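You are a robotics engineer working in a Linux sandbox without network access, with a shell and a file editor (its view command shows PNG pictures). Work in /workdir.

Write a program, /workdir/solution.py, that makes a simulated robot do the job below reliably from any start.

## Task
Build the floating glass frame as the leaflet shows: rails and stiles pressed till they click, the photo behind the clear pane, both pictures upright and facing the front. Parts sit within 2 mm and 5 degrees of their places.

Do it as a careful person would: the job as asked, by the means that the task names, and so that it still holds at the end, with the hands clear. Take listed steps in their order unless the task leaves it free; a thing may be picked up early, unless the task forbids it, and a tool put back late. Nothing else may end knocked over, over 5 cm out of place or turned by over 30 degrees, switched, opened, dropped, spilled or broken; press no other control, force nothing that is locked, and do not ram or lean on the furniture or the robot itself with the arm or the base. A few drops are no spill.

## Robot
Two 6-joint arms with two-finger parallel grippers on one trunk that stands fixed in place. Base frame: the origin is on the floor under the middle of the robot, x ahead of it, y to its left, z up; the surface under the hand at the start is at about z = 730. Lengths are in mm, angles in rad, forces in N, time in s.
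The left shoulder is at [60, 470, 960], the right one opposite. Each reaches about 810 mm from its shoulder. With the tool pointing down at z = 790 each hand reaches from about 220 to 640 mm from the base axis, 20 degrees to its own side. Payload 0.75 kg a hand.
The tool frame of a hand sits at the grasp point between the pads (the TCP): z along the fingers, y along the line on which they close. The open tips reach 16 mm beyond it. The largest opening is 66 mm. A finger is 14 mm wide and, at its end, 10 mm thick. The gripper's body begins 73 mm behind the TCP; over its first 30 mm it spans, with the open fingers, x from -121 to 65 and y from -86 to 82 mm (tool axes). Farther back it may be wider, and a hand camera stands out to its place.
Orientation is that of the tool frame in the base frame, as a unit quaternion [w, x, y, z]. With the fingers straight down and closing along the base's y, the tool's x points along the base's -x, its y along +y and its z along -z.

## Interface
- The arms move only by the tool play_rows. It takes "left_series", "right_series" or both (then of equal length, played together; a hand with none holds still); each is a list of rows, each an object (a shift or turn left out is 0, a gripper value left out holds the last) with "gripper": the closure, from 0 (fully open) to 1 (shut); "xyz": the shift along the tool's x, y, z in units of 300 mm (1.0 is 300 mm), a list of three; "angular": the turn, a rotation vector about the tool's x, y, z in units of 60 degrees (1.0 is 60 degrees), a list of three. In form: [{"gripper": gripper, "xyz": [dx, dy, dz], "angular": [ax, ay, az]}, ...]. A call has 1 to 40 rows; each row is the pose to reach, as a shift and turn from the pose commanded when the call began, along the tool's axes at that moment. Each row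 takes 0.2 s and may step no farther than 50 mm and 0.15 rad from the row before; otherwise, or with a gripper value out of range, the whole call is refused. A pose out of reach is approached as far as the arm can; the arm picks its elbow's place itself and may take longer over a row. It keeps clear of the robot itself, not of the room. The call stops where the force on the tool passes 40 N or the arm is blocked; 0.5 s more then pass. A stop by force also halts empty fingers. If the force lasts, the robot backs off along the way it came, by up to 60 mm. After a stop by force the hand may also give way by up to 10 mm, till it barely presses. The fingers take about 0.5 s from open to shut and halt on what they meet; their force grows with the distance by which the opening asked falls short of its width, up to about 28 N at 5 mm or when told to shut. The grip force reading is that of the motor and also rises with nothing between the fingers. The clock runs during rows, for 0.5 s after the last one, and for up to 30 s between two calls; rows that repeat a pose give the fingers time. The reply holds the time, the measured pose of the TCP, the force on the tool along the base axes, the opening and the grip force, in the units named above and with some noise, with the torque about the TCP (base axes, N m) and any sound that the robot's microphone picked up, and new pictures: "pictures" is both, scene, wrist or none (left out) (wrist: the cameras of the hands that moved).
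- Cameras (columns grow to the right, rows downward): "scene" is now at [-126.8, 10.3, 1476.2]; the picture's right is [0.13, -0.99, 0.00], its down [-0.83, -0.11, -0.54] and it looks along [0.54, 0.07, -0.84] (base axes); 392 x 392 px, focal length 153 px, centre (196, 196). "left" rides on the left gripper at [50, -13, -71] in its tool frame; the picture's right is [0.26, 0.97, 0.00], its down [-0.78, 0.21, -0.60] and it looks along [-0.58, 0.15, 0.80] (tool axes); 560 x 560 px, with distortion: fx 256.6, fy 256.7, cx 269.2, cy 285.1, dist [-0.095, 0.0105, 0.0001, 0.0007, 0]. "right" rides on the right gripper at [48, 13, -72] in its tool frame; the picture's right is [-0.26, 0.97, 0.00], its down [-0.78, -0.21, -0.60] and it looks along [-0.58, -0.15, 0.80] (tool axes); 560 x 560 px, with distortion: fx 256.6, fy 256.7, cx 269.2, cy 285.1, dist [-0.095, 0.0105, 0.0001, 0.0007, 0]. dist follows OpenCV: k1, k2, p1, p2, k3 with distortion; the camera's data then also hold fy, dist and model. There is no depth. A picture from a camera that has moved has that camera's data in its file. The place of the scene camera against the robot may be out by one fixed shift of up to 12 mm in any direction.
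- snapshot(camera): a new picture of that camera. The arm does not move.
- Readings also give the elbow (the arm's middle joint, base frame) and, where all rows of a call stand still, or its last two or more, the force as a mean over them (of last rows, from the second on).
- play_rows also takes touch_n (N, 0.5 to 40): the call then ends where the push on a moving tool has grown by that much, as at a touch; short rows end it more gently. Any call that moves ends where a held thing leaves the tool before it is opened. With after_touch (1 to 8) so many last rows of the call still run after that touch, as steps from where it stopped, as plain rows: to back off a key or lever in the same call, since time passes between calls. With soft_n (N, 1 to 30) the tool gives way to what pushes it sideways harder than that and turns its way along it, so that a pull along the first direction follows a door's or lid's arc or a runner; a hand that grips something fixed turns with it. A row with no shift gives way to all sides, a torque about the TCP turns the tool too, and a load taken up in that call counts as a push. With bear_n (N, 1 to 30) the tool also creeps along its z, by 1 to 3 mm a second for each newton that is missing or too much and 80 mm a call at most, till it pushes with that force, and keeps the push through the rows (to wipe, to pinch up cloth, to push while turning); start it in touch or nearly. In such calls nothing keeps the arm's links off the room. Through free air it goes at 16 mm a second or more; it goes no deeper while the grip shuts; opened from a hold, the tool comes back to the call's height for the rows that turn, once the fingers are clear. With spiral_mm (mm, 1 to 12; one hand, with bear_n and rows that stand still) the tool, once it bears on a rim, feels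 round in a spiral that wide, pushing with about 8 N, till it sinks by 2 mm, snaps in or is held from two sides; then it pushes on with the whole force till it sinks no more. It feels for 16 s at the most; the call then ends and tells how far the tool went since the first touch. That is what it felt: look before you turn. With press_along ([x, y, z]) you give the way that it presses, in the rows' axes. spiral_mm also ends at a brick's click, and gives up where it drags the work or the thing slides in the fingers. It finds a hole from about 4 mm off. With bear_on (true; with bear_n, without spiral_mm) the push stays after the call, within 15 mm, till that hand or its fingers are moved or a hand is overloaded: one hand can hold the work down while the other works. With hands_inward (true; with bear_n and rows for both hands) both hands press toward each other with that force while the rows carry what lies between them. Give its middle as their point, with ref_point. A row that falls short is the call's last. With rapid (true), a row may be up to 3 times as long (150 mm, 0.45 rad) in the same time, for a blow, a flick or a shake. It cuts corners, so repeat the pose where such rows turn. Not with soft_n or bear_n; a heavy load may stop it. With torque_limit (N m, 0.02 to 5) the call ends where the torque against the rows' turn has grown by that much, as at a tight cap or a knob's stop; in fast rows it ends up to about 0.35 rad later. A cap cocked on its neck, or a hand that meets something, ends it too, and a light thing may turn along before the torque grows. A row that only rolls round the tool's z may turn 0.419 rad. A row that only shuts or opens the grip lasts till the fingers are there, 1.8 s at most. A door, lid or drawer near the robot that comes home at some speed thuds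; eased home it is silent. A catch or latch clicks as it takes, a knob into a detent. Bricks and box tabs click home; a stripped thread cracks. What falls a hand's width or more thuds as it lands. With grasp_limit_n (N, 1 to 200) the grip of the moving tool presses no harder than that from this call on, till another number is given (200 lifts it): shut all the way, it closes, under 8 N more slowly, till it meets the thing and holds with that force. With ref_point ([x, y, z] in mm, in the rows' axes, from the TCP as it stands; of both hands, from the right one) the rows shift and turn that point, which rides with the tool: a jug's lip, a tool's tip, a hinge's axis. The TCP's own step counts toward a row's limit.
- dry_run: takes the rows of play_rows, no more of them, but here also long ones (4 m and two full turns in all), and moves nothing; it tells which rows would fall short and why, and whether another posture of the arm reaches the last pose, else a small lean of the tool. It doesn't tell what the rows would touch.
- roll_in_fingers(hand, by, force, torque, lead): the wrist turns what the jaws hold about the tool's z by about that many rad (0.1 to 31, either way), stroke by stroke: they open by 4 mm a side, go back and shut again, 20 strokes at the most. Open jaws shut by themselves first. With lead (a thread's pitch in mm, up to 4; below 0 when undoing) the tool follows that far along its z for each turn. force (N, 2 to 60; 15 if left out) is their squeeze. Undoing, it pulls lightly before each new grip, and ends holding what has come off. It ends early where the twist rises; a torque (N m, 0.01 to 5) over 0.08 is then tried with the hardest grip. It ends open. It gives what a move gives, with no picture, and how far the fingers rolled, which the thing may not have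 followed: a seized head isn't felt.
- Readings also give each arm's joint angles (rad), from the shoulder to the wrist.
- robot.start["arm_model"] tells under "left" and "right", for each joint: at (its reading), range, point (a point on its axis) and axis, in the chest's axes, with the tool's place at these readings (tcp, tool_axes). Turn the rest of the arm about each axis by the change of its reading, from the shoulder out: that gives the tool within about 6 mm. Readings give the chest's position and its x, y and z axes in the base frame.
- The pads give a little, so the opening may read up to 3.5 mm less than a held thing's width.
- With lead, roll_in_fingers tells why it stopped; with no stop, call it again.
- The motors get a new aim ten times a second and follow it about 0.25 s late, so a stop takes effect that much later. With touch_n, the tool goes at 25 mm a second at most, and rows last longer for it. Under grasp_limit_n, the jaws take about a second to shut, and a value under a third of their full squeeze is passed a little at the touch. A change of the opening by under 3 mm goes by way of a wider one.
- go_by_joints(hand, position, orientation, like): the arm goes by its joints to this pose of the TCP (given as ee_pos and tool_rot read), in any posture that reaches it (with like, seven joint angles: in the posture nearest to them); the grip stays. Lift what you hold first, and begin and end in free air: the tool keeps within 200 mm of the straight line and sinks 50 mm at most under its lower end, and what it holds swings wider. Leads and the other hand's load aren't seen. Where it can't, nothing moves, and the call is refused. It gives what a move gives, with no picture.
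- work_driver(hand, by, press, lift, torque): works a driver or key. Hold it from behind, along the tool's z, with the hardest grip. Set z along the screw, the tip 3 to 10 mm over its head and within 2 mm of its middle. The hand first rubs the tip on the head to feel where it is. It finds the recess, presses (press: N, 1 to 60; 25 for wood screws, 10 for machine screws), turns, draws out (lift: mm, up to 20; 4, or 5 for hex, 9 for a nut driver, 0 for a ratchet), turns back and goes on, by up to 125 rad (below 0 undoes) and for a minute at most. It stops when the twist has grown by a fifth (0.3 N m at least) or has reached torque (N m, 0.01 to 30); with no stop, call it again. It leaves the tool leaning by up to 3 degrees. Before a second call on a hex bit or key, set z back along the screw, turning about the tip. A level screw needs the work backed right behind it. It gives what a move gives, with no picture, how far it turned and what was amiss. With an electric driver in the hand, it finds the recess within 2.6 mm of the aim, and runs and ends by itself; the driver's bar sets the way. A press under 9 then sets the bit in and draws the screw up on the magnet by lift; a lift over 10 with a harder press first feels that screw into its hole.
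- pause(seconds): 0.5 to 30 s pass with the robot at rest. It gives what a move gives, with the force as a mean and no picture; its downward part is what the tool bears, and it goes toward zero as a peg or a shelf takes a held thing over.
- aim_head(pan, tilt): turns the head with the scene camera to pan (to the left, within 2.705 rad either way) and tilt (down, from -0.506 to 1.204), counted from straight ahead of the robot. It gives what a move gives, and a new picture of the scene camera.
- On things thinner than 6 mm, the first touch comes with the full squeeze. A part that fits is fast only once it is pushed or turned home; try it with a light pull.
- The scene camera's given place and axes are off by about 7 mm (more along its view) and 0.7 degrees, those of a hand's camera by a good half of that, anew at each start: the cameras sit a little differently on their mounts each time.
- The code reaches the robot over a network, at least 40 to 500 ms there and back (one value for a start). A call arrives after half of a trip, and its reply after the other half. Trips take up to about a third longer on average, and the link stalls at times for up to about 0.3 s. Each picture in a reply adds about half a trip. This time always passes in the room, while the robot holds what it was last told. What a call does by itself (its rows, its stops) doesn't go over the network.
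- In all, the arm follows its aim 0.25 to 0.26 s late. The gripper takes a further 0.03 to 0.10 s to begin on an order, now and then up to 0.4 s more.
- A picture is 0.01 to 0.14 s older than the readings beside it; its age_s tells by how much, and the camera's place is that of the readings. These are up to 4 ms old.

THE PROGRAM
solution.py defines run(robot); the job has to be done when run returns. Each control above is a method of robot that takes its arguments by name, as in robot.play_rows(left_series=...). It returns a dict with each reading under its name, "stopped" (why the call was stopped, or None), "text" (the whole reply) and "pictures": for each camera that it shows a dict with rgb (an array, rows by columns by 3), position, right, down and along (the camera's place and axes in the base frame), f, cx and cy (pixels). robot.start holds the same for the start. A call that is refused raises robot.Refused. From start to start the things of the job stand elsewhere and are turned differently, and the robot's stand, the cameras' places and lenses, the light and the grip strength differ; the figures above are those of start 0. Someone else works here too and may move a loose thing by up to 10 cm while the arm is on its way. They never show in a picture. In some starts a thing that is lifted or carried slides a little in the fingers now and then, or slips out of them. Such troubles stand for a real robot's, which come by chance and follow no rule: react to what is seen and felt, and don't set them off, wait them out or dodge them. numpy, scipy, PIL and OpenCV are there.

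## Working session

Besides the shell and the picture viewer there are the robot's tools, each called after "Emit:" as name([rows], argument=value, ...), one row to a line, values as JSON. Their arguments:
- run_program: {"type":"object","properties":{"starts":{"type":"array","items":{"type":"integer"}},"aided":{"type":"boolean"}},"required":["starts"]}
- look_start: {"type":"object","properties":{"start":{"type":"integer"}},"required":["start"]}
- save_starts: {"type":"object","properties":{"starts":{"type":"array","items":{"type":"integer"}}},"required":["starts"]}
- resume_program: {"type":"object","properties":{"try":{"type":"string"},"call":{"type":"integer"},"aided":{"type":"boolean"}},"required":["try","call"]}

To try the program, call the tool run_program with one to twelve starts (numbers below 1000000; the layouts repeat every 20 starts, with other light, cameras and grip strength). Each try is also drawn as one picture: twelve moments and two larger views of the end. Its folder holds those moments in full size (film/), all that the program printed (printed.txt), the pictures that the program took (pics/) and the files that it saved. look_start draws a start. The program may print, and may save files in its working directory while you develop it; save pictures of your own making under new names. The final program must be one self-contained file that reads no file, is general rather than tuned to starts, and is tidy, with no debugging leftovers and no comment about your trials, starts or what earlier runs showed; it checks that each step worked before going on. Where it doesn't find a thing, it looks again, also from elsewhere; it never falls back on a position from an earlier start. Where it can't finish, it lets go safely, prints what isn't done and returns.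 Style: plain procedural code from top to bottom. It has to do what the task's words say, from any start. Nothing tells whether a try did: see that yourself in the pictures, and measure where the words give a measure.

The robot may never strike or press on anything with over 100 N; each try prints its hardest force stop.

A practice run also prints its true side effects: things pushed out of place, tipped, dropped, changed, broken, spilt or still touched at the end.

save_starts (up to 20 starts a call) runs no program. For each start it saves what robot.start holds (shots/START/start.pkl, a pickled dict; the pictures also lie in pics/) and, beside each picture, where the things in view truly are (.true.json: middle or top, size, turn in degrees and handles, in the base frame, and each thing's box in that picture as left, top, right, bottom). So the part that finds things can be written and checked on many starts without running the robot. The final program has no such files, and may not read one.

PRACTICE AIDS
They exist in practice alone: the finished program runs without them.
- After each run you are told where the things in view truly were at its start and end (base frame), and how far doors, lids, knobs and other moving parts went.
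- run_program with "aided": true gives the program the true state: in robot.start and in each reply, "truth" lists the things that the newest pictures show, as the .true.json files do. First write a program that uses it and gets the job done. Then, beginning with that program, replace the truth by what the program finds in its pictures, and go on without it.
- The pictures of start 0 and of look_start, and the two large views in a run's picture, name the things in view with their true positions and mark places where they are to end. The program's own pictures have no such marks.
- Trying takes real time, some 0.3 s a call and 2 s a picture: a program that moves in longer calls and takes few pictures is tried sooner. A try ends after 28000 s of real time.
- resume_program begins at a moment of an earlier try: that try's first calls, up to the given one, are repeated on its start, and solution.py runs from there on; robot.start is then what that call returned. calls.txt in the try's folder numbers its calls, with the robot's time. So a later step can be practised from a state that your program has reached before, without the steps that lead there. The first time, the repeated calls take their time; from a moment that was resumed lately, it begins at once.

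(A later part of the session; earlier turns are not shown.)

```bash
cd /workdir && cat src/6act.py
```

```text
# ---------------------------------------------------------------- how the parts go in

SUPPORTS = {**dict.fromkeys(STILES, ("bottom rail",)), **dict.fromkeys((*PANES, "top rail"), STILES)}
# How far above its place a part first meets its seat, and where the fingers must let go of it.
ENTRY = {"bottom rail": POCKET_DEPTH, "top rail": DOWEL_LENGTH, "backdrop": SLOT_DEPTH,
         **dict.fromkeys(STILES, TENON_LENGTH), **dict.fromkeys(PANES, STILE_LENGTH + GROOVE_DEPTH)}
RELEASE = {"clear pane": 23}
# A corner of the end with which a part enters its seat.
FOOT = {**dict.fromkeys(RAILS, (14, 66, 0)), **dict.fromkeys(STILES, (7.8, 3.8, -TENON_LENGTH)),
        **dict.fromkeys(PANES, (1.5, 52.5, 0)), "backdrop": (2.5, 90, 0)}
# A part enters with one corner first. That corner is set in from the seat's walls along x and y (mm) while the part
# leans toward it (degrees). It dips so far (mm) before pushes along x, along y and down (N) slide it to the walls.
TACTICS = {
    "bottom rail": {"inset": (3, 4), "lean": (5, 1.2), "dip": 2, "push": (2.5, 2.5, 2)},
    **dict.fromkeys(STILES, {"inset": (2.5, 2), "lean": (6, 9), "dip": 1, "push": (2.2, 2, 2)}),
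    "photo pane": {"inset": (1.75, 2.5), "lean": (0, 8), "dip": 5, "push": (0, 1.2, 0)},
    "clear pane": {"inset": (8, 9), "lean": (0, 11), "dip": 5, "push": (1.2, 1.2, 0)},
    "top rail": {"inset": (0, 0), "lean": (0, 0), "dip": 5, "push": (0, 0, 0)},
    "backdrop": {"inset": (0, 4), "lean": (0, 4), "dip": 5, "push": (0, 1.5, 0)},
}
LAST_LEAN = .15    # the share of the lean that is left when all corners are in


def leading_corner(hand, name):
    """The signs along x and y of the corner that goes in first. An arm draws a part more gently than it pushes."""
    return np.array([1 if name in PANES else -1, 1 if hand == "left" else -1])


def over(hand, name, goal, height, inset=0.0, lean=0.0):
    """A part's pose with its leading corner over a goal on the plinth, with shares of the inset and of the lean."""
    corner, tactics = leading_corner(hand, name), TACTICS[name]
    pivot = pose(goal[:3, 3] + np.multiply(FOOT[name], [*corner, 1]))
    about_y, about_x = lean * corner * tactics["lean"] * [1, -1]
    leaning = pivot @ turn(Y, about_y) @ turn(X, about_x) @ inv(pivot)
    return where(THING["plinth"]) @ shift(*-corner * tactics["inset"] * inset, height) @ leaning @ goal


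# ---------------------------------------------------------------- choosing grips

PAD = shift(4, 0, 10)    # where the fingers touch, in the tool's frame
SPARE = 18               # how much wider than a part the fingers open around it


def grips(name):
    """The ways to hold a part: what speaks against each, the tool's pose in the part's frame, and the width held."""
    if name in STILES:
        ways = [(abs(z - 28) / 12 + abs(tilt - 60) / 30, shift(z=z) @ aim(azimuth, tilt), 28 if azimuth % 180 else 18)
                for z in (24, 34, 50, 70, 100) for tilt in (55, 65, 75, 90) for azimuth in (0, 90, 180, 270)]
    elif name in RAILS:
        ways = [(abs(y) / 12 + tilt / 40, shift(0, y, 10 if name == "top rail" else 17) @ aim(azimuth, tilt), 28)
                for y in (0, -10, 10, -25, 25, -42, 42, -55, 55) for tilt in (0, 8, 15, 22, 30, 40, 48)
                for azimuth in (90, -90)]
    else:
        thick, half, top = SHAPES[name]["bulk"][0][7] * [2, 1, 1]
        ways = [(abs(y) / 25 + tilt / 60 + (depth < 10) / 2, shift(0, y, top - depth) @ aim(azimuth, tilt), thick)
                for y in np.linspace(-.75, .75, 7) * half for tilt in (0, 20, 35, 48, 60, 72) for azimuth in (90, -90)
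                for depth in {"clear pane": [5], "photo pane": [5, 12], "backdrop": [12]}[name]]
        if name == "backdrop":
            ways += [(3.5, shift(0, -side * (half - 10), z) @ aim(90 * side, tilt), thick)
                     for z in (110, 150, 190) for tilt in (60, 75, 90) for side in (1, -1)]
    return [(cost, G @ turn(Z, roll) @ inv(PAD), width) for cost, G, width in ways for roll in (0, 180)]


def scene_with(name, T, extra=()):
    """The obstacles for a hand at a part that stands at T."""
    return body(surroundings([name]) + bulk(name, T) + list(extra))


def seat_scene(name):
    """The obstacles for a hand that fits a part."""
    return body(surroundings(PANES if name in PANES else [name]))


@functools.lru_cache(maxsize=None)
def hand_bodies(opening):
    solids = hand_solids(opening)
    return body(solids[:6]), body(solids[6:])


def awkwardness(hand, poses, width, world, strict=True):
    """What speaks against taking a hand with open fingers through some tool poses; inf if it cannot be."""
    postures = []
    for T in poses:
        postures.append(posture(hand, T, 0 if strict else .1))
        if postures[-1] is None:
            return np.inf
    fingers, palm = hand_bodies(round(width + SPARE))
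    room = min(min(4 * clearance(hand, q, fingers, world), clearance(hand, q, palm, world)) for q in postures[1:])
    margins = np.minimum(postures - LOWEST, HIGHEST - postures).min(0)
    strain = np.maximum([.15, .15, .35, .15, .25, .15] - margins, 0).max()
    return np.inf if room < (5 if strict else -3) else max(20 - room, 0) / 8 + 7 * strain


def taking(hand, grip, T, world):
    """The awkwardness of taking or leaving a part at T."""
    _, G, width = grip
    return awkwardness(hand, [shift(z=35) @ T @ G, T @ G, T @ G @ shift(z=-35)], width, world)


def fitting(hand, name, grip, world, strict=True):
    """The awkwardness of fitting a part with a grip, and the goal on the plinth that suits the grip best."""
    (_, G, width), options = grip, []
    for goal in [PLACES[name], PLACES[name] @ turn(Z, 180)][:1 if name in ("photo pane", "backdrop") else 2]:
        entering, leaving = over(hand, name, goal, ENTRY[name], 1, 1), over(hand, name, goal, RELEASE.get(name, 0))
        poses = [shift(z=24) @ entering @ G, entering @ G, leaving @ G, leaving @ G @ shift(z=-35)]
        options.append((awkwardness(hand, poses, width, world, strict), goal))
    return min(options, key=lambda option: option[0])


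def plan(name):
    """The hand and the grip to take a part with, and where to bring it for another grip if that is needed.

    After setbacks, chance has a say, so that another grip gets its turn."""
    giver, T = holder(name), where(THING[name])
    ways = [(hand, grip) for hand in HANDS if hand != giver for grip in grips(name)]
    here, there = scene_with(name, T, arm_solids(giver, ARM[giver]["q"]) if giver else ()), seat_scene(name)
    own = np.array([grip[0] for _, grip in ways]) + RNG.uniform(0, .7 * ROBOT["setbacks"], len(ways))
    to_take = np.array([taking(hand, grip, T, here) for hand, grip in ways])
    to_fit = own + [fitting(hand, name, grip, there)[0] for hand, grip in ways]
    best = int(np.argmin(to_take + to_fit))
    options = [(to_take[best] + to_fit[best], *ways[best], None)]
    if options[0][0] > to_fit.min() + 3 and not giver:
        first = [k for k in np.argsort(to_take + .5 * own)[:12] if to_take[k] < np.inf]
        second = [k for k in np.argsort(to_fit)[:20] if to_fit[k] < np.inf]
        for stop in itertools.islice(meeting_spots(name) if name in STANDS else free_spots(name), 120):
            world = scene_with(name, stop)
            leaving, k = min(((to_take[k] + .5 * own[k] + taking(*ways[k], stop, world), k) for k in first),
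                             default=(np.inf, 0))
            if leaving == np.inf:
                continue
            hand, grip = ways[k]
            if name in STANDS:
                world = scene_with(name, stop, arm_solids(hand, posture(hand, stop @ grip[1])))
            retaking = min((to_fit[j] + taking(*ways[j], stop, world) for j in second
                            if name not in STANDS or ways[j][0] != hand), default=np.inf)
            options.append((2 + .3 * leaving + retaking, hand, grip, stop))
    cost, hand, grip, stop = min(options, key=lambda option: option[0])
    if cost == np.inf:
        raise Trouble(f"no grip on the {name} leads to its place")
    return hand, grip, stop


def free_spots(name):
    """Random poses in which a part would lie free on the board, on the face that it lies on."""
    board, T = where(THING["board"]), where(THING[name])
    middle = bulk(name)[0].mean(0) * [1, 1, 0]
    others = body([s for other in THING if other not in (name, "board") for s in bulk(other)] + bulk("board")[1:])[0]
    for _ in range(3000):
        spot = apply(board, [RNG.uniform(-150, 50), RNG.uniform(-330, 330), 0]) * [1, 1, 0]
        stop = pose(spot) @ turn(Z, RNG.uniform(-180, 180)) @ pose(-middle) @ T
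        points = body(bulk(name, stop))[1]
        if (np.abs(apply(inv(board), points)[:, :2]) < [172, 390]).all() and distance(points, others) > 20:
            yield stop


def meeting_spots(name):
    """Random upright poses in free air in which a part may pass from one hand to the other."""
    others = body(surroundings([name]))[0]
    for _ in range(3000):
        stop = shift(*RNG.uniform([300, -100, 800], [520, 100, 1000])) @ turn(Z, RNG.uniform(-15, 15))
        if distance(body(bulk(name, stop))[1], others) > 50:
            yield stop


# ---------------------------------------------------------------- taking and leaving parts


def tool_for(name, T):
    """The tool's pose that puts a held part at T."""
    return T @ inv(THING[name]["T"])


def reachable(hand, T):
    q = posture(hand, T, .1)
    if q is None:
        raise Trouble(f"the {hand} arm does not reach")
    return q


def take_hold(hand, name, G, width):
    """Close the fingers on a part, with the tool at G in the part's frame."""
    thing, eyes = THING[name], HANDS if holder(name) else [hand]
    set_grip(hand, width + SPARE)
    postures = [reachable(hand, where(thing) @ G @ shift(z=-back)) for back in (35, 0)]
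    make_way(hand, postures)
    travel(hand, postures[0])
    loosen(name, 2, .5)
    if not look(eyes, [name]):
        raise Missing(name, "is not where it was")
    settle(hand, where(thing) @ G @ shift(z=-25), (4, 2, 4), 2)
    glide(hand, where(thing) @ G, 7)
    if look(eyes, [name]) or name in STANDS:    # a pane hardly shows edge on
        settle(hand, where(thing) @ G, (2, 1.2, 1.5))
        set_grip(hand, 0)
    if abs(ARM[hand]["opening"] + .8 - width) > min(3, width / 2):
        draw_back(hand, width + SPARE)
        raise Missing(name, "is not between the fingers")
    ARM[hand]["width"] = ARM[hand]["opening"]
    thing.update(T=inv(tool(hand)) @ where(thing), parent=ARM[hand]["tool"], cov=spread(1.5, 2))


def pick(name, hand, grip, stop):
    """Take a part from where it lies or stands, or from the other hand, and lift it clear."""
    (_, G, width), thing, giver = grip, THING[name], holder(name)
    take_hold(hand, name, G, width)
    thing["stop"] = stop
    if giver:
        draw_back(giver, width + SPARE)
    else:
        thing["origin"] = where(thing)
        glide(hand, shift(z=35) @ tool(hand), 7)
    look_at_held(HANDS if giver else [hand], name)


def look_at_held(hands, name):
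    """Find a held part in new pictures, even if it has slid between the fingers. Returns the counts of the fit."""
    thing, views = THING[name], snapshots(hands)
    for mm, degrees in ((0, 0), (3, 4), (6, 10)):
        thing["cov"] = thing["cov"] + spread((mm, 0, mm), (0, degrees, 0), thing["T"])
        counts = interpret(views, [name])
        if shows(counts[name]):
            return counts
    raise Trouble(f"the {name} does not show in the fingers")


def draw_back(hand, opening):
    """Open the fingers and draw them back from a part, till they could shut or open wide without touching it."""
    set_grip(hand, opening)
    start, world = tool(hand), obstacles(hand)
    for back in range(35, 120, 20):
        if back > 35 and posture(hand, start @ shift(z=-back), .1) is None:
            return
        glide(hand, start @ shift(z=-back), 8)
        if min(clearance(hand, ARM[hand]["q"], hand_bodies(width)[0], world) for width in (0, 33, 66)) > 6:
            return


def put_down(hand, name, stop):
    """Set a part down on the board or into its stand."""
    postures = [reachable(hand, tool_for(name, shift(z=height) @ stop)) for height in (35, 0)]
    make_way(hand, postures)
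    travel(hand, postures[0])
    look_at_held([hand], name)
    over = 23 if name in STANDS else 4
    glide(hand, tool_for(name, shift(z=over + 3) @ stop), 8)
    settle(hand, tool_for(name, shift(z=over) @ stop), (2, .6, 2) if name in STANDS else 2.5)
    glide(hand, tool_for(name, shift(z=-1) @ stop), 2, touching=True)
    THING[name] = in_stand(name, THING["board"]) if name in STANDS else node(stop, on_table(4, 2, stop), form=SHAPES[name])
    draw_back(hand, ARM[hand]["opening"] + SPARE)
    look([hand], [name])


def fetch(name):
    """Get a part into a hand, in a grip that suits its place. Returns the hand."""
    for _ in range(5):
        hand = holder(name)
        if hand and THING[name]["stop"] is None:
            return hand
        if hand and name in STANDS:
            travel(hand, reachable(hand, tool_for(name, THING[name]["stop"])))
        elif hand:
            put_down(hand, name, THING[name]["stop"])
        pick(name, *plan(name))
    raise Trouble(f"the {name} does not get into a suitable grip")
```

```bash
cd /workdir && cat src/5see.py
```

```text
# ---------------------------------------------------------------- looking


def calibrate_camera(hand, picture):
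    """Where the camera truly sits on the hand, from the two fingers in its picture."""
    fingers = [node(shift(y=side * ARM[hand]["opening"] / 2), form=finger_shape(side)) for side in (-1, 1)]
    s = -1 if hand == "left" else 1
    axes = {"right": [-s * .256, .967, 0], "down": [-.776, -s * .205, -.598], "along": [-.577, -s * .153, .802]}
    camera = node(camera_pose({"position": [48.4, s * 12.9, -72.1], **axes}), spread((5, 5, 7), .3))
    best_fit([make_view(picture, camera)], fingers, [camera], lambda c: c[:, 0].sum() > .75 * c[:, 1].sum(),
             (1, 1, 1, 1.3, 1.3, 1.6))
    ARM[hand]["camera"] = node(camera["T"], parent=ARM[hand]["tool"])
    ARM[hand]["view"] = make_view(picture, ARM[hand]["camera"])


def robot_nodes():
    """The robot, as things that hide others."""
    nodes = [node(np.eye(4), form=shape([(s, HAND) for s in surroundings()[:4]]))]
    for hand, arm in ARM.items():
        links = [apply(inv(tool(hand)), solid) for solid in arm_solids(hand, arm["q"])[:2]]
        nodes.append(node(np.eye(4), None, arm["tool"],
                          shape([(s, HAND) for s in hand_solids(arm["opening"], 1.5) + links])))
    return nodes


def on_table(mm, degrees, T=np.eye(4)):
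    """Covariance of the pose of a thing that may slide and turn on the table."""
    return spread((mm, mm, .01), (.002, .002, degrees), T)


def loosen(name, mm, degrees):
    """Allow for a thing having moved: anyhow in a hand, else on the table, along with what it stands in."""
    if holder(name):
        THING[name]["cov"] = THING[name]["cov"] + spread(mm, degrees)
    else:
        base = chain(THING[name])[0]
        base["cov"] = base["cov"] + on_table(mm, degrees, base["T"])


def lodge(thing, parent, home, mm, degrees):
    """Let a thing stand in a stand or a seat, which keeps it within some mm and degrees of a pose on its parent."""
    slack = spread(mm, degrees)
    thing.update(T=home, cov=slack, parent=parent, home=home, slack=slack)
    return thing


def in_stand(name, board):
    return lodge(node(None, form=SHAPES[name]), board, shift(*STANDS[name], 4) @ turn(Y, -1.2), (.7, 1, .3), (.1, .7, .3))


def age(name):
    """Trust a thing's pose a little less than after the last look; a lodged thing is drawn to its home."""
    thing = THING[name]
    if holder(name) or thing["parent"] is None:
        loosen(name, *((.3, .3) if holder(name) else (.02, .01) if name == "plinth" else (.3, .15)))
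    else:
        thing["T"] = thing["home"] @ from_twist(.8 * twist(inv(thing["home"]) @ thing["T"]))
        thing["cov"] = .64 * thing["cov"] + .36 * thing["slack"]


def shows(count):
    """Whether enough of a thing's expected edge points were found, also of those that tell its place lengthwise."""
    return count[0] >= max(15, .5 * count[1]) and count[3] >= min(.45 * count[4] - 3, 20)


def merit(counts):
    return 3 * counts[:, 0].sum() - 2 * counts[:, 1].sum()


def snapshots(hands):
    for hand in hands:
        ARM[hand]["view"] = make_view(call("snapshot", camera=hand)["pictures"][hand], ARM[hand]["camera"])
    return [ARM[hand]["view"] for hand in hands]


def interpret(views, wanted=()):
    """Fit arms and things to the views. Returns, by name, the found and the expected edge points of each thing."""
    names = list(THING)
    before = {name: save([THING[name]]) for name in names}
    for name in names:
        age(name)
    priors = {hand: predict_tool(hand) for hand in HANDS}
    free = [ARM[hand]["tool"] for hand in HANDS] + list(THING.values())

    def good(counts):
        return shows(counts.sum(0)) and all(shows(counts[names.index(name)]) for name in wanted)

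    counts = best_fit(views, list(THING.values()) + robot_nodes(), free, good, (1, 1.5, 2.5, 4))
    for name, count in zip(names, counts):
        near = min(apart(where(view["node"]), where(THING[name]))[0] for view in views) < 380
        if not (shows(count) and (near or name in [*wanted, "board"])):
            restore(before[name])
    for hand in HANDS:
        if shows(counts.sum(0)) and counts[:, 0].sum() > 60:
            learn_arm(hand, *priors[hand])
        take_reading(hand)
    return dict(zip(names, counts))


def look(hands, wanted=()):
    """Take new pictures with these hands. Returns whether they show the wanted things where they were expected."""
    counts = interpret(snapshots(hands), wanted)
    return all(shows(counts[name]) for name in wanted)


def dark_patches(view, hiding, region, size, patch, colour, count, least):
    """Poses of the rectangles of a given size that stand out darkest in a colour in a level region, best first."""
    cell = 4
    xs, ys = (np.arange(-s / 2, s / 2, cell) for s in size)
    grid = np.stack([*np.meshgrid(xs, ys, indexing="ij"), np.zeros((len(xs), len(ys)))], axis=2)
    points = apply(region, grid.reshape(-1, 3))
    pixels = project(view, apply(inv(where(view["node"])), points)).reshape(len(xs), len(ys), 2).astype(np.float32)
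    light = cv2.remap(np.log(view["image"]) @ np.float32(colour), pixels, None, cv2.INTER_LINEAR)
    seen = in_sight(view, hiding, points).reshape(light.shape)
    if seen.sum() < 100:
        return []
    light[~seen] = np.median(light[seen])
    half = int(np.hypot(*patch) / 2 + 24) // cell
    offsets = np.stack(np.mgrid[-half:half + 1, -half:half + 1], axis=2) * cell
    yaws, scores = np.arange(-90, 90, 5), []
    for yaw in yaws:
        local = offsets @ turn(Z, yaw)[:2, :2]
        beyond = (np.abs(local) - np.divide(patch, 2)).max(2)
        rim = (beyond > 6) & (beyond < 22)
        inside, *sides = (cv2.filter2D(light, -1, (m / m.sum()).astype(np.float32))
                          for m in (beyond < 0, rim & (local[..., 0] > 0), rim & (local[..., 0] < 0)))
        scores.append((np.min(sides, axis=0) + np.mean(sides, axis=0)) / 2 - inside)
    best, turned = np.max(scores, axis=0), np.argmax(scores, axis=0)
    found = []
    while len(found) < count and best.max() > least:
        at = np.unravel_index(best.argmax(), best.shape)
        T = pose(grid[at]) @ turn(Z, yaws[turned[at]])
        found.append(region @ T)
        best[(np.abs(apply(inv(T), grid)[..., :2]) < np.multiply(patch, .8) + 6).all(2)] = 0
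    return found


def find_kit(view):
    """Find the plinth and the board with its stands in a view of the scene camera."""
    hiding, top, tries = robot_nodes(), BOARD_TOP + PLINTH_HEIGHT, []
    for T in dark_patches(view, hiding, shift(520, 0, top), (640, 1000), (110, 220), (-1, 2.5, -1), 3, .1) * 2:
        kit = {"plinth": node(T, spread((8, 8, 6), (.3, .3, 3)), form=SHAPES["plinth"])}
        kit["board"] = node(shift(-50, 0, -PLINTH_HEIGHT), spread((15, 15, .1), (0, 0, 1.5)), kit["plinth"],
                            SHAPES["board"])
        kit.update({name: in_stand(name, kit["board"]) for name in STANDS})
        counts = fit([view], list(kit.values()) + hiding, [kit["plinth"], kit["board"]])
        tries.append((merit(counts), shows(counts[0]), kit))
    _, found, kit = max(tries, key=lambda t: t[0], default=(0, False, None))
    if found:
        kit["plinth"].update(T=levelled(kit["plinth"]["T"], shift(z=top)), cov=on_table(.05, .02))
        kit["board"].update(T=levelled(where(kit["board"]), shift(z=BOARD_TOP)), parent=None, cov=on_table(6, 1))
        THING.update(kit)
    return found


def black_patches(view):
    """Where a view shows what may be rails or stiles lying on the board, other than those that are known."""
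    region, hiding = where(THING["board"]) @ shift(z=14), list(THING.values()) + robot_nodes()
    known = body([s for name in THING if name != "board" for s in bulk(name)] + bulk("board")[1:])[0]
    return [T for T in dark_patches(view, hiding, region, (360, 810), (30, 134), (1, .5, -.5), 6, .45)
            if distance(T[None, :3, 3], known) > 20]


def end_match(view, stile, others):
    """How well the colours around a stile's two ends agree with its tenon and dowel, from 0 to 2."""
    camera, score = where(view["node"]), 0
    grid = np.mgrid[-15:16, -15:16].reshape(2, -1).T
    for end in apply(where(stile), [[0, 0, -6], [0, 0, STILE_LENGTH + 5]]):
        points = end + grid @ camera[:3, :2].T
        pixels = project(view, apply(inv(camera), points)).astype(np.float32)
        material = cast([stile] + others, camera[:3, 3], unit(points - camera[:3, 3]))[1].reshape(31, 31)
        light = cv2.erode(np.isin(material, (PALE, BOARD, UNKNOWN)).astype(np.uint8), np.ones((5, 5)))
        used = (light.ravel() > 0) & in_picture(view, pixels)
        pale = cv2.GaussianBlur((material == PALE).astype(float), (0, 0), 1).ravel()[used]
        if pale.sum() > 8:
            colour = np.log(cv2.remap(view["image"], pixels[None], None, cv2.INTER_LINEAR)[0][used])
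            terms = np.c_[colour, grid[used], np.ones(len(pale))]
            score += 1 - np.var(terms @ np.linalg.lstsq(terms, pale, rcond=None)[0] - pale) / np.var(pale)
    return score


def lay(view, others, patch, form, lie=np.eye(4)):
    """A black part fitted to a patch on the board, starting from several turns, and the counts of its edge points."""
    tries = []
    for yaw in (0, -6, 6, 0):
        T = patch @ shift(z=-14) @ turn(Z, yaw) @ lie
        part = node(T, spread((6, 6, .4), (.3, .3, 3), T), form=form)
        count = fit([view], [part] + others, [part])[0] + 1e-3
        tries.append((merit(count[None]), node(levelled(part["T"], T), on_table(1, .5, part["T"]), form=form), count))
        if count[0] > .9 * count[1]:
            break
    return max(tries, key=lambda t: t[0])[1:]


def identify(view, patch):
    """Which of the unknown black parts lies at a patch: its name and node, or None where the view leaves a doubt."""
    others = list(THING.values()) + robot_nodes()
    if in_sight(view, others, apply(patch, box(-10, 10, -74, 74, 0, 10))).sum() < 7:
        return None
    if "bottom rail" not in THING:
        rail, (found, _, possible, _, _) = lay(view, others, patch, SHAPES["bottom rail"])
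        if found > max(80, .8 * possible):
            return "bottom rail", rail
        if found > .65 * possible and all(name in THING for name in STILES):
            return None
    for name in [name for name in STILES if name not in THING][:1]:
        for lie in STILE_LIES[:1 + ("bottom rail" in THING)]:
            stile, (found, expected, *_) = lay(view, others, patch, STILE, lie)
            flipped = node(stile["T"] @ shift(z=STILE_LENGTH) @ turn(Y, 180), stile["cov"], form=STILE)
            matches = [end_match(view, guess, others) for guess in (stile, flipped)]
            if found > .75 * expected and max(matches) > 1.1 and abs(matches[0] - matches[1]) > .3:
                return name, (stile, flipped)[int(np.argmax(matches))]
    if "top rail" not in THING and all(name in THING for name in STILES):    # it has no marks of its own
        rail, (found, expected, *_) = lay(view, others, patch, SHAPES["top rail"])
        if found > max(50, .8 * expected):
            return "top rail", rail
    return None


def view_from(hand, T):
    """The view that the hand's camera would have with the tool at T, and the hand that would be in it."""
    base = node(T, spread(2, .7))
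    return ({**ARM[hand]["view"], "node": node(ARM[hand]["camera"]["T"], parent=base)},
            node(np.eye(4), None, base, ARM[hand]["open hand"]))


def go_and_face(hand, spot, distances, worth, extra=()):
    """Take an empty hand to where its camera gets the view of a spot that is worth the most."""
    if ARM[hand]["opening"] < 60:
        set_grip(hand, 66)
    mover, world = body(carried(hand)), obstacles(hand, extra=extra)
    candidates = []
    for _ in range(4000):
        T = pose(spot) @ aim(RNG.uniform(-180, 180), RNG.uniform(0, 85), RNG.uniform(-180, 180))
        candidates.append(posture(hand, T @ shift(RNG.uniform(-10, 60), 0, -RNG.uniform(*distances))))
    candidates = [q for q in candidates if q is not None]
    candidates.sort(key=lambda q: way_length(q, ARM[hand]["q"]) * RNG.uniform(.3, 1))
    free = list(itertools.islice((q for q in candidates if clearance(hand, q, mover, world) > 30), 70))
    if not free:
        raise Trouble(f"the {hand} hand finds no place to look from")
    scores = [worth(*view_from(hand, frames(ARM[hand]["geometry"], q)[-1])) - way_length(q, ARM[hand]["q"]) / 5000
              for q in free]
    travel(hand, free[int(np.argmax(scores))])


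def overlook(hand, patch):
    """Go to where the hand's camera shows a patch of the board whole, with what lies around it and the plinth."""
    spot = patch[:3, 3]
    whole = apply(patch, RNG.uniform(-1, 1, (80, 3)) * [28, 95, 14])
    area = spot + RNG.uniform(-1, 1, (80, 3)) * [100, 130, 0]
    anchor = apply(where(THING["plinth"]), SHAPES["plinth"]["points"][::12] * [1, 1, 0])
    hiding = list(THING.values()) + robot_nodes()[2 - HANDS.index(hand):][:1]

    def worth(view, own_hand):
        steep = -unit(spot - where(view["node"])[:3, 3])[2]
        shares = [in_sight(view, hiding + [own_hand], points).mean() for points in (whole, area, anchor)]
        return np.dot(shares, [3, 1, .4]) + steep

    go_and_face(hand, spot, (170, 260), worth)


def search_board(hints=()):
    """Find the rails and stiles that are not known, looking closely at one dark patch after the other."""
    hands = [hand for hand in HANDS if not held(hand)]
    hints = [*hints, *black_patches(scene_view())]
    for attempt in range(14):
        if all(name in THING for name in RAILS + STILES):
            return
        board = where(THING["board"])
        hint = hints.pop(0) if hints else board @ shift(RNG.uniform(-110, 20), (250, -250, 0)[attempt % 3], 14)
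        hand = min(hands, key=lambda h: apart(SHOULDERS[h], hint)[0])
        overlook(hand, hint)
        view, = snapshots([hand])
        interpret([view])
        patches = black_patches(view)
        for patch in patches + patches[::-1]:
            hints = [T for T in hints if apart(T, patch)[0] > 35]
            if any(apart(patch, pose(bulk(name)[0].mean(0)))[0] < 30 for name in THING):
                continue
            part = apart(where(view["node"]), patch)[0] < 400 and identify(view, patch)
            if part:
                THING.update([part])
            else:
                hints.append(patch)
    raise Trouble("not all rails and stiles are to be found")


def scene_view():
    picture = call("snapshot", camera="scene")["pictures"]["scene"]
    return make_view(picture, node(camera_pose(picture)))


def find_plinth():
    """Find the plinth again, with what stands on it, by fitting it to the scene camera's picture from many places."""
    view, plinth, tries = scene_view(), THING["plinth"], []
    things, last = [thing for thing in THING.values() if chain(thing)[0] is plinth], plinth["T"]
    hiding = [THING[name] for name in STANDS if chain(THING[name])[0] is not plinth] + robot_nodes()
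    for x, y in itertools.product(range(-100, 101, 25), repeat=2):
        if np.hypot(x, y) < 115:
            plinth.update(T=shift(x, y) @ last, cov=spread((9, 9, 6), (.3, .3, 4)))
            counts = fit([view], things + hiding, [plinth])
            tries.append((merit(counts[:len(things)]), levelled(plinth["T"], last)))
    plinth.update(T=max(tries, key=lambda t: t[0])[1], cov=on_table(4, 1.5))


def get_bearings(robot):
    """Calibrate the cameras and find every part."""
    ROBOT.update(robot=robot, clicks=0, setbacks=0)
    THING.clear()
    for hand in HANDS:
        ARM[hand] = {"errors": np.zeros(30), "doubt": np.diag(ARM_DOUBT ** 2), "tool": node(np.eye(4)),
                     "side": np.zeros(6), "open hand": shape([(s, HAND) for s in hand_solids(66, 1.5)])}
    note_readings(robot.start)
    for hand in HANDS:
        ARM[hand]["command"] = ARM[hand]["read"] + lead(hand, ARM[hand]["read"], np.zeros(6))
        calibrate_camera(hand, robot.start["pictures"][hand])
    view = make_view(robot.start["pictures"]["scene"], node(camera_pose(robot.start["pictures"]["scene"])))
    for pan, tilt in ((0, 1), (.3, .85), (-.3, .85), (0, .7)):
        if find_kit(view):
            return search_board()
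        for hand in HANDS:
            travel(hand, RESTING[hand])
        call("aim_head", pan=pan, tilt=tilt)
        view = scene_view()
    raise Trouble("the plinth is not to be seen")
```

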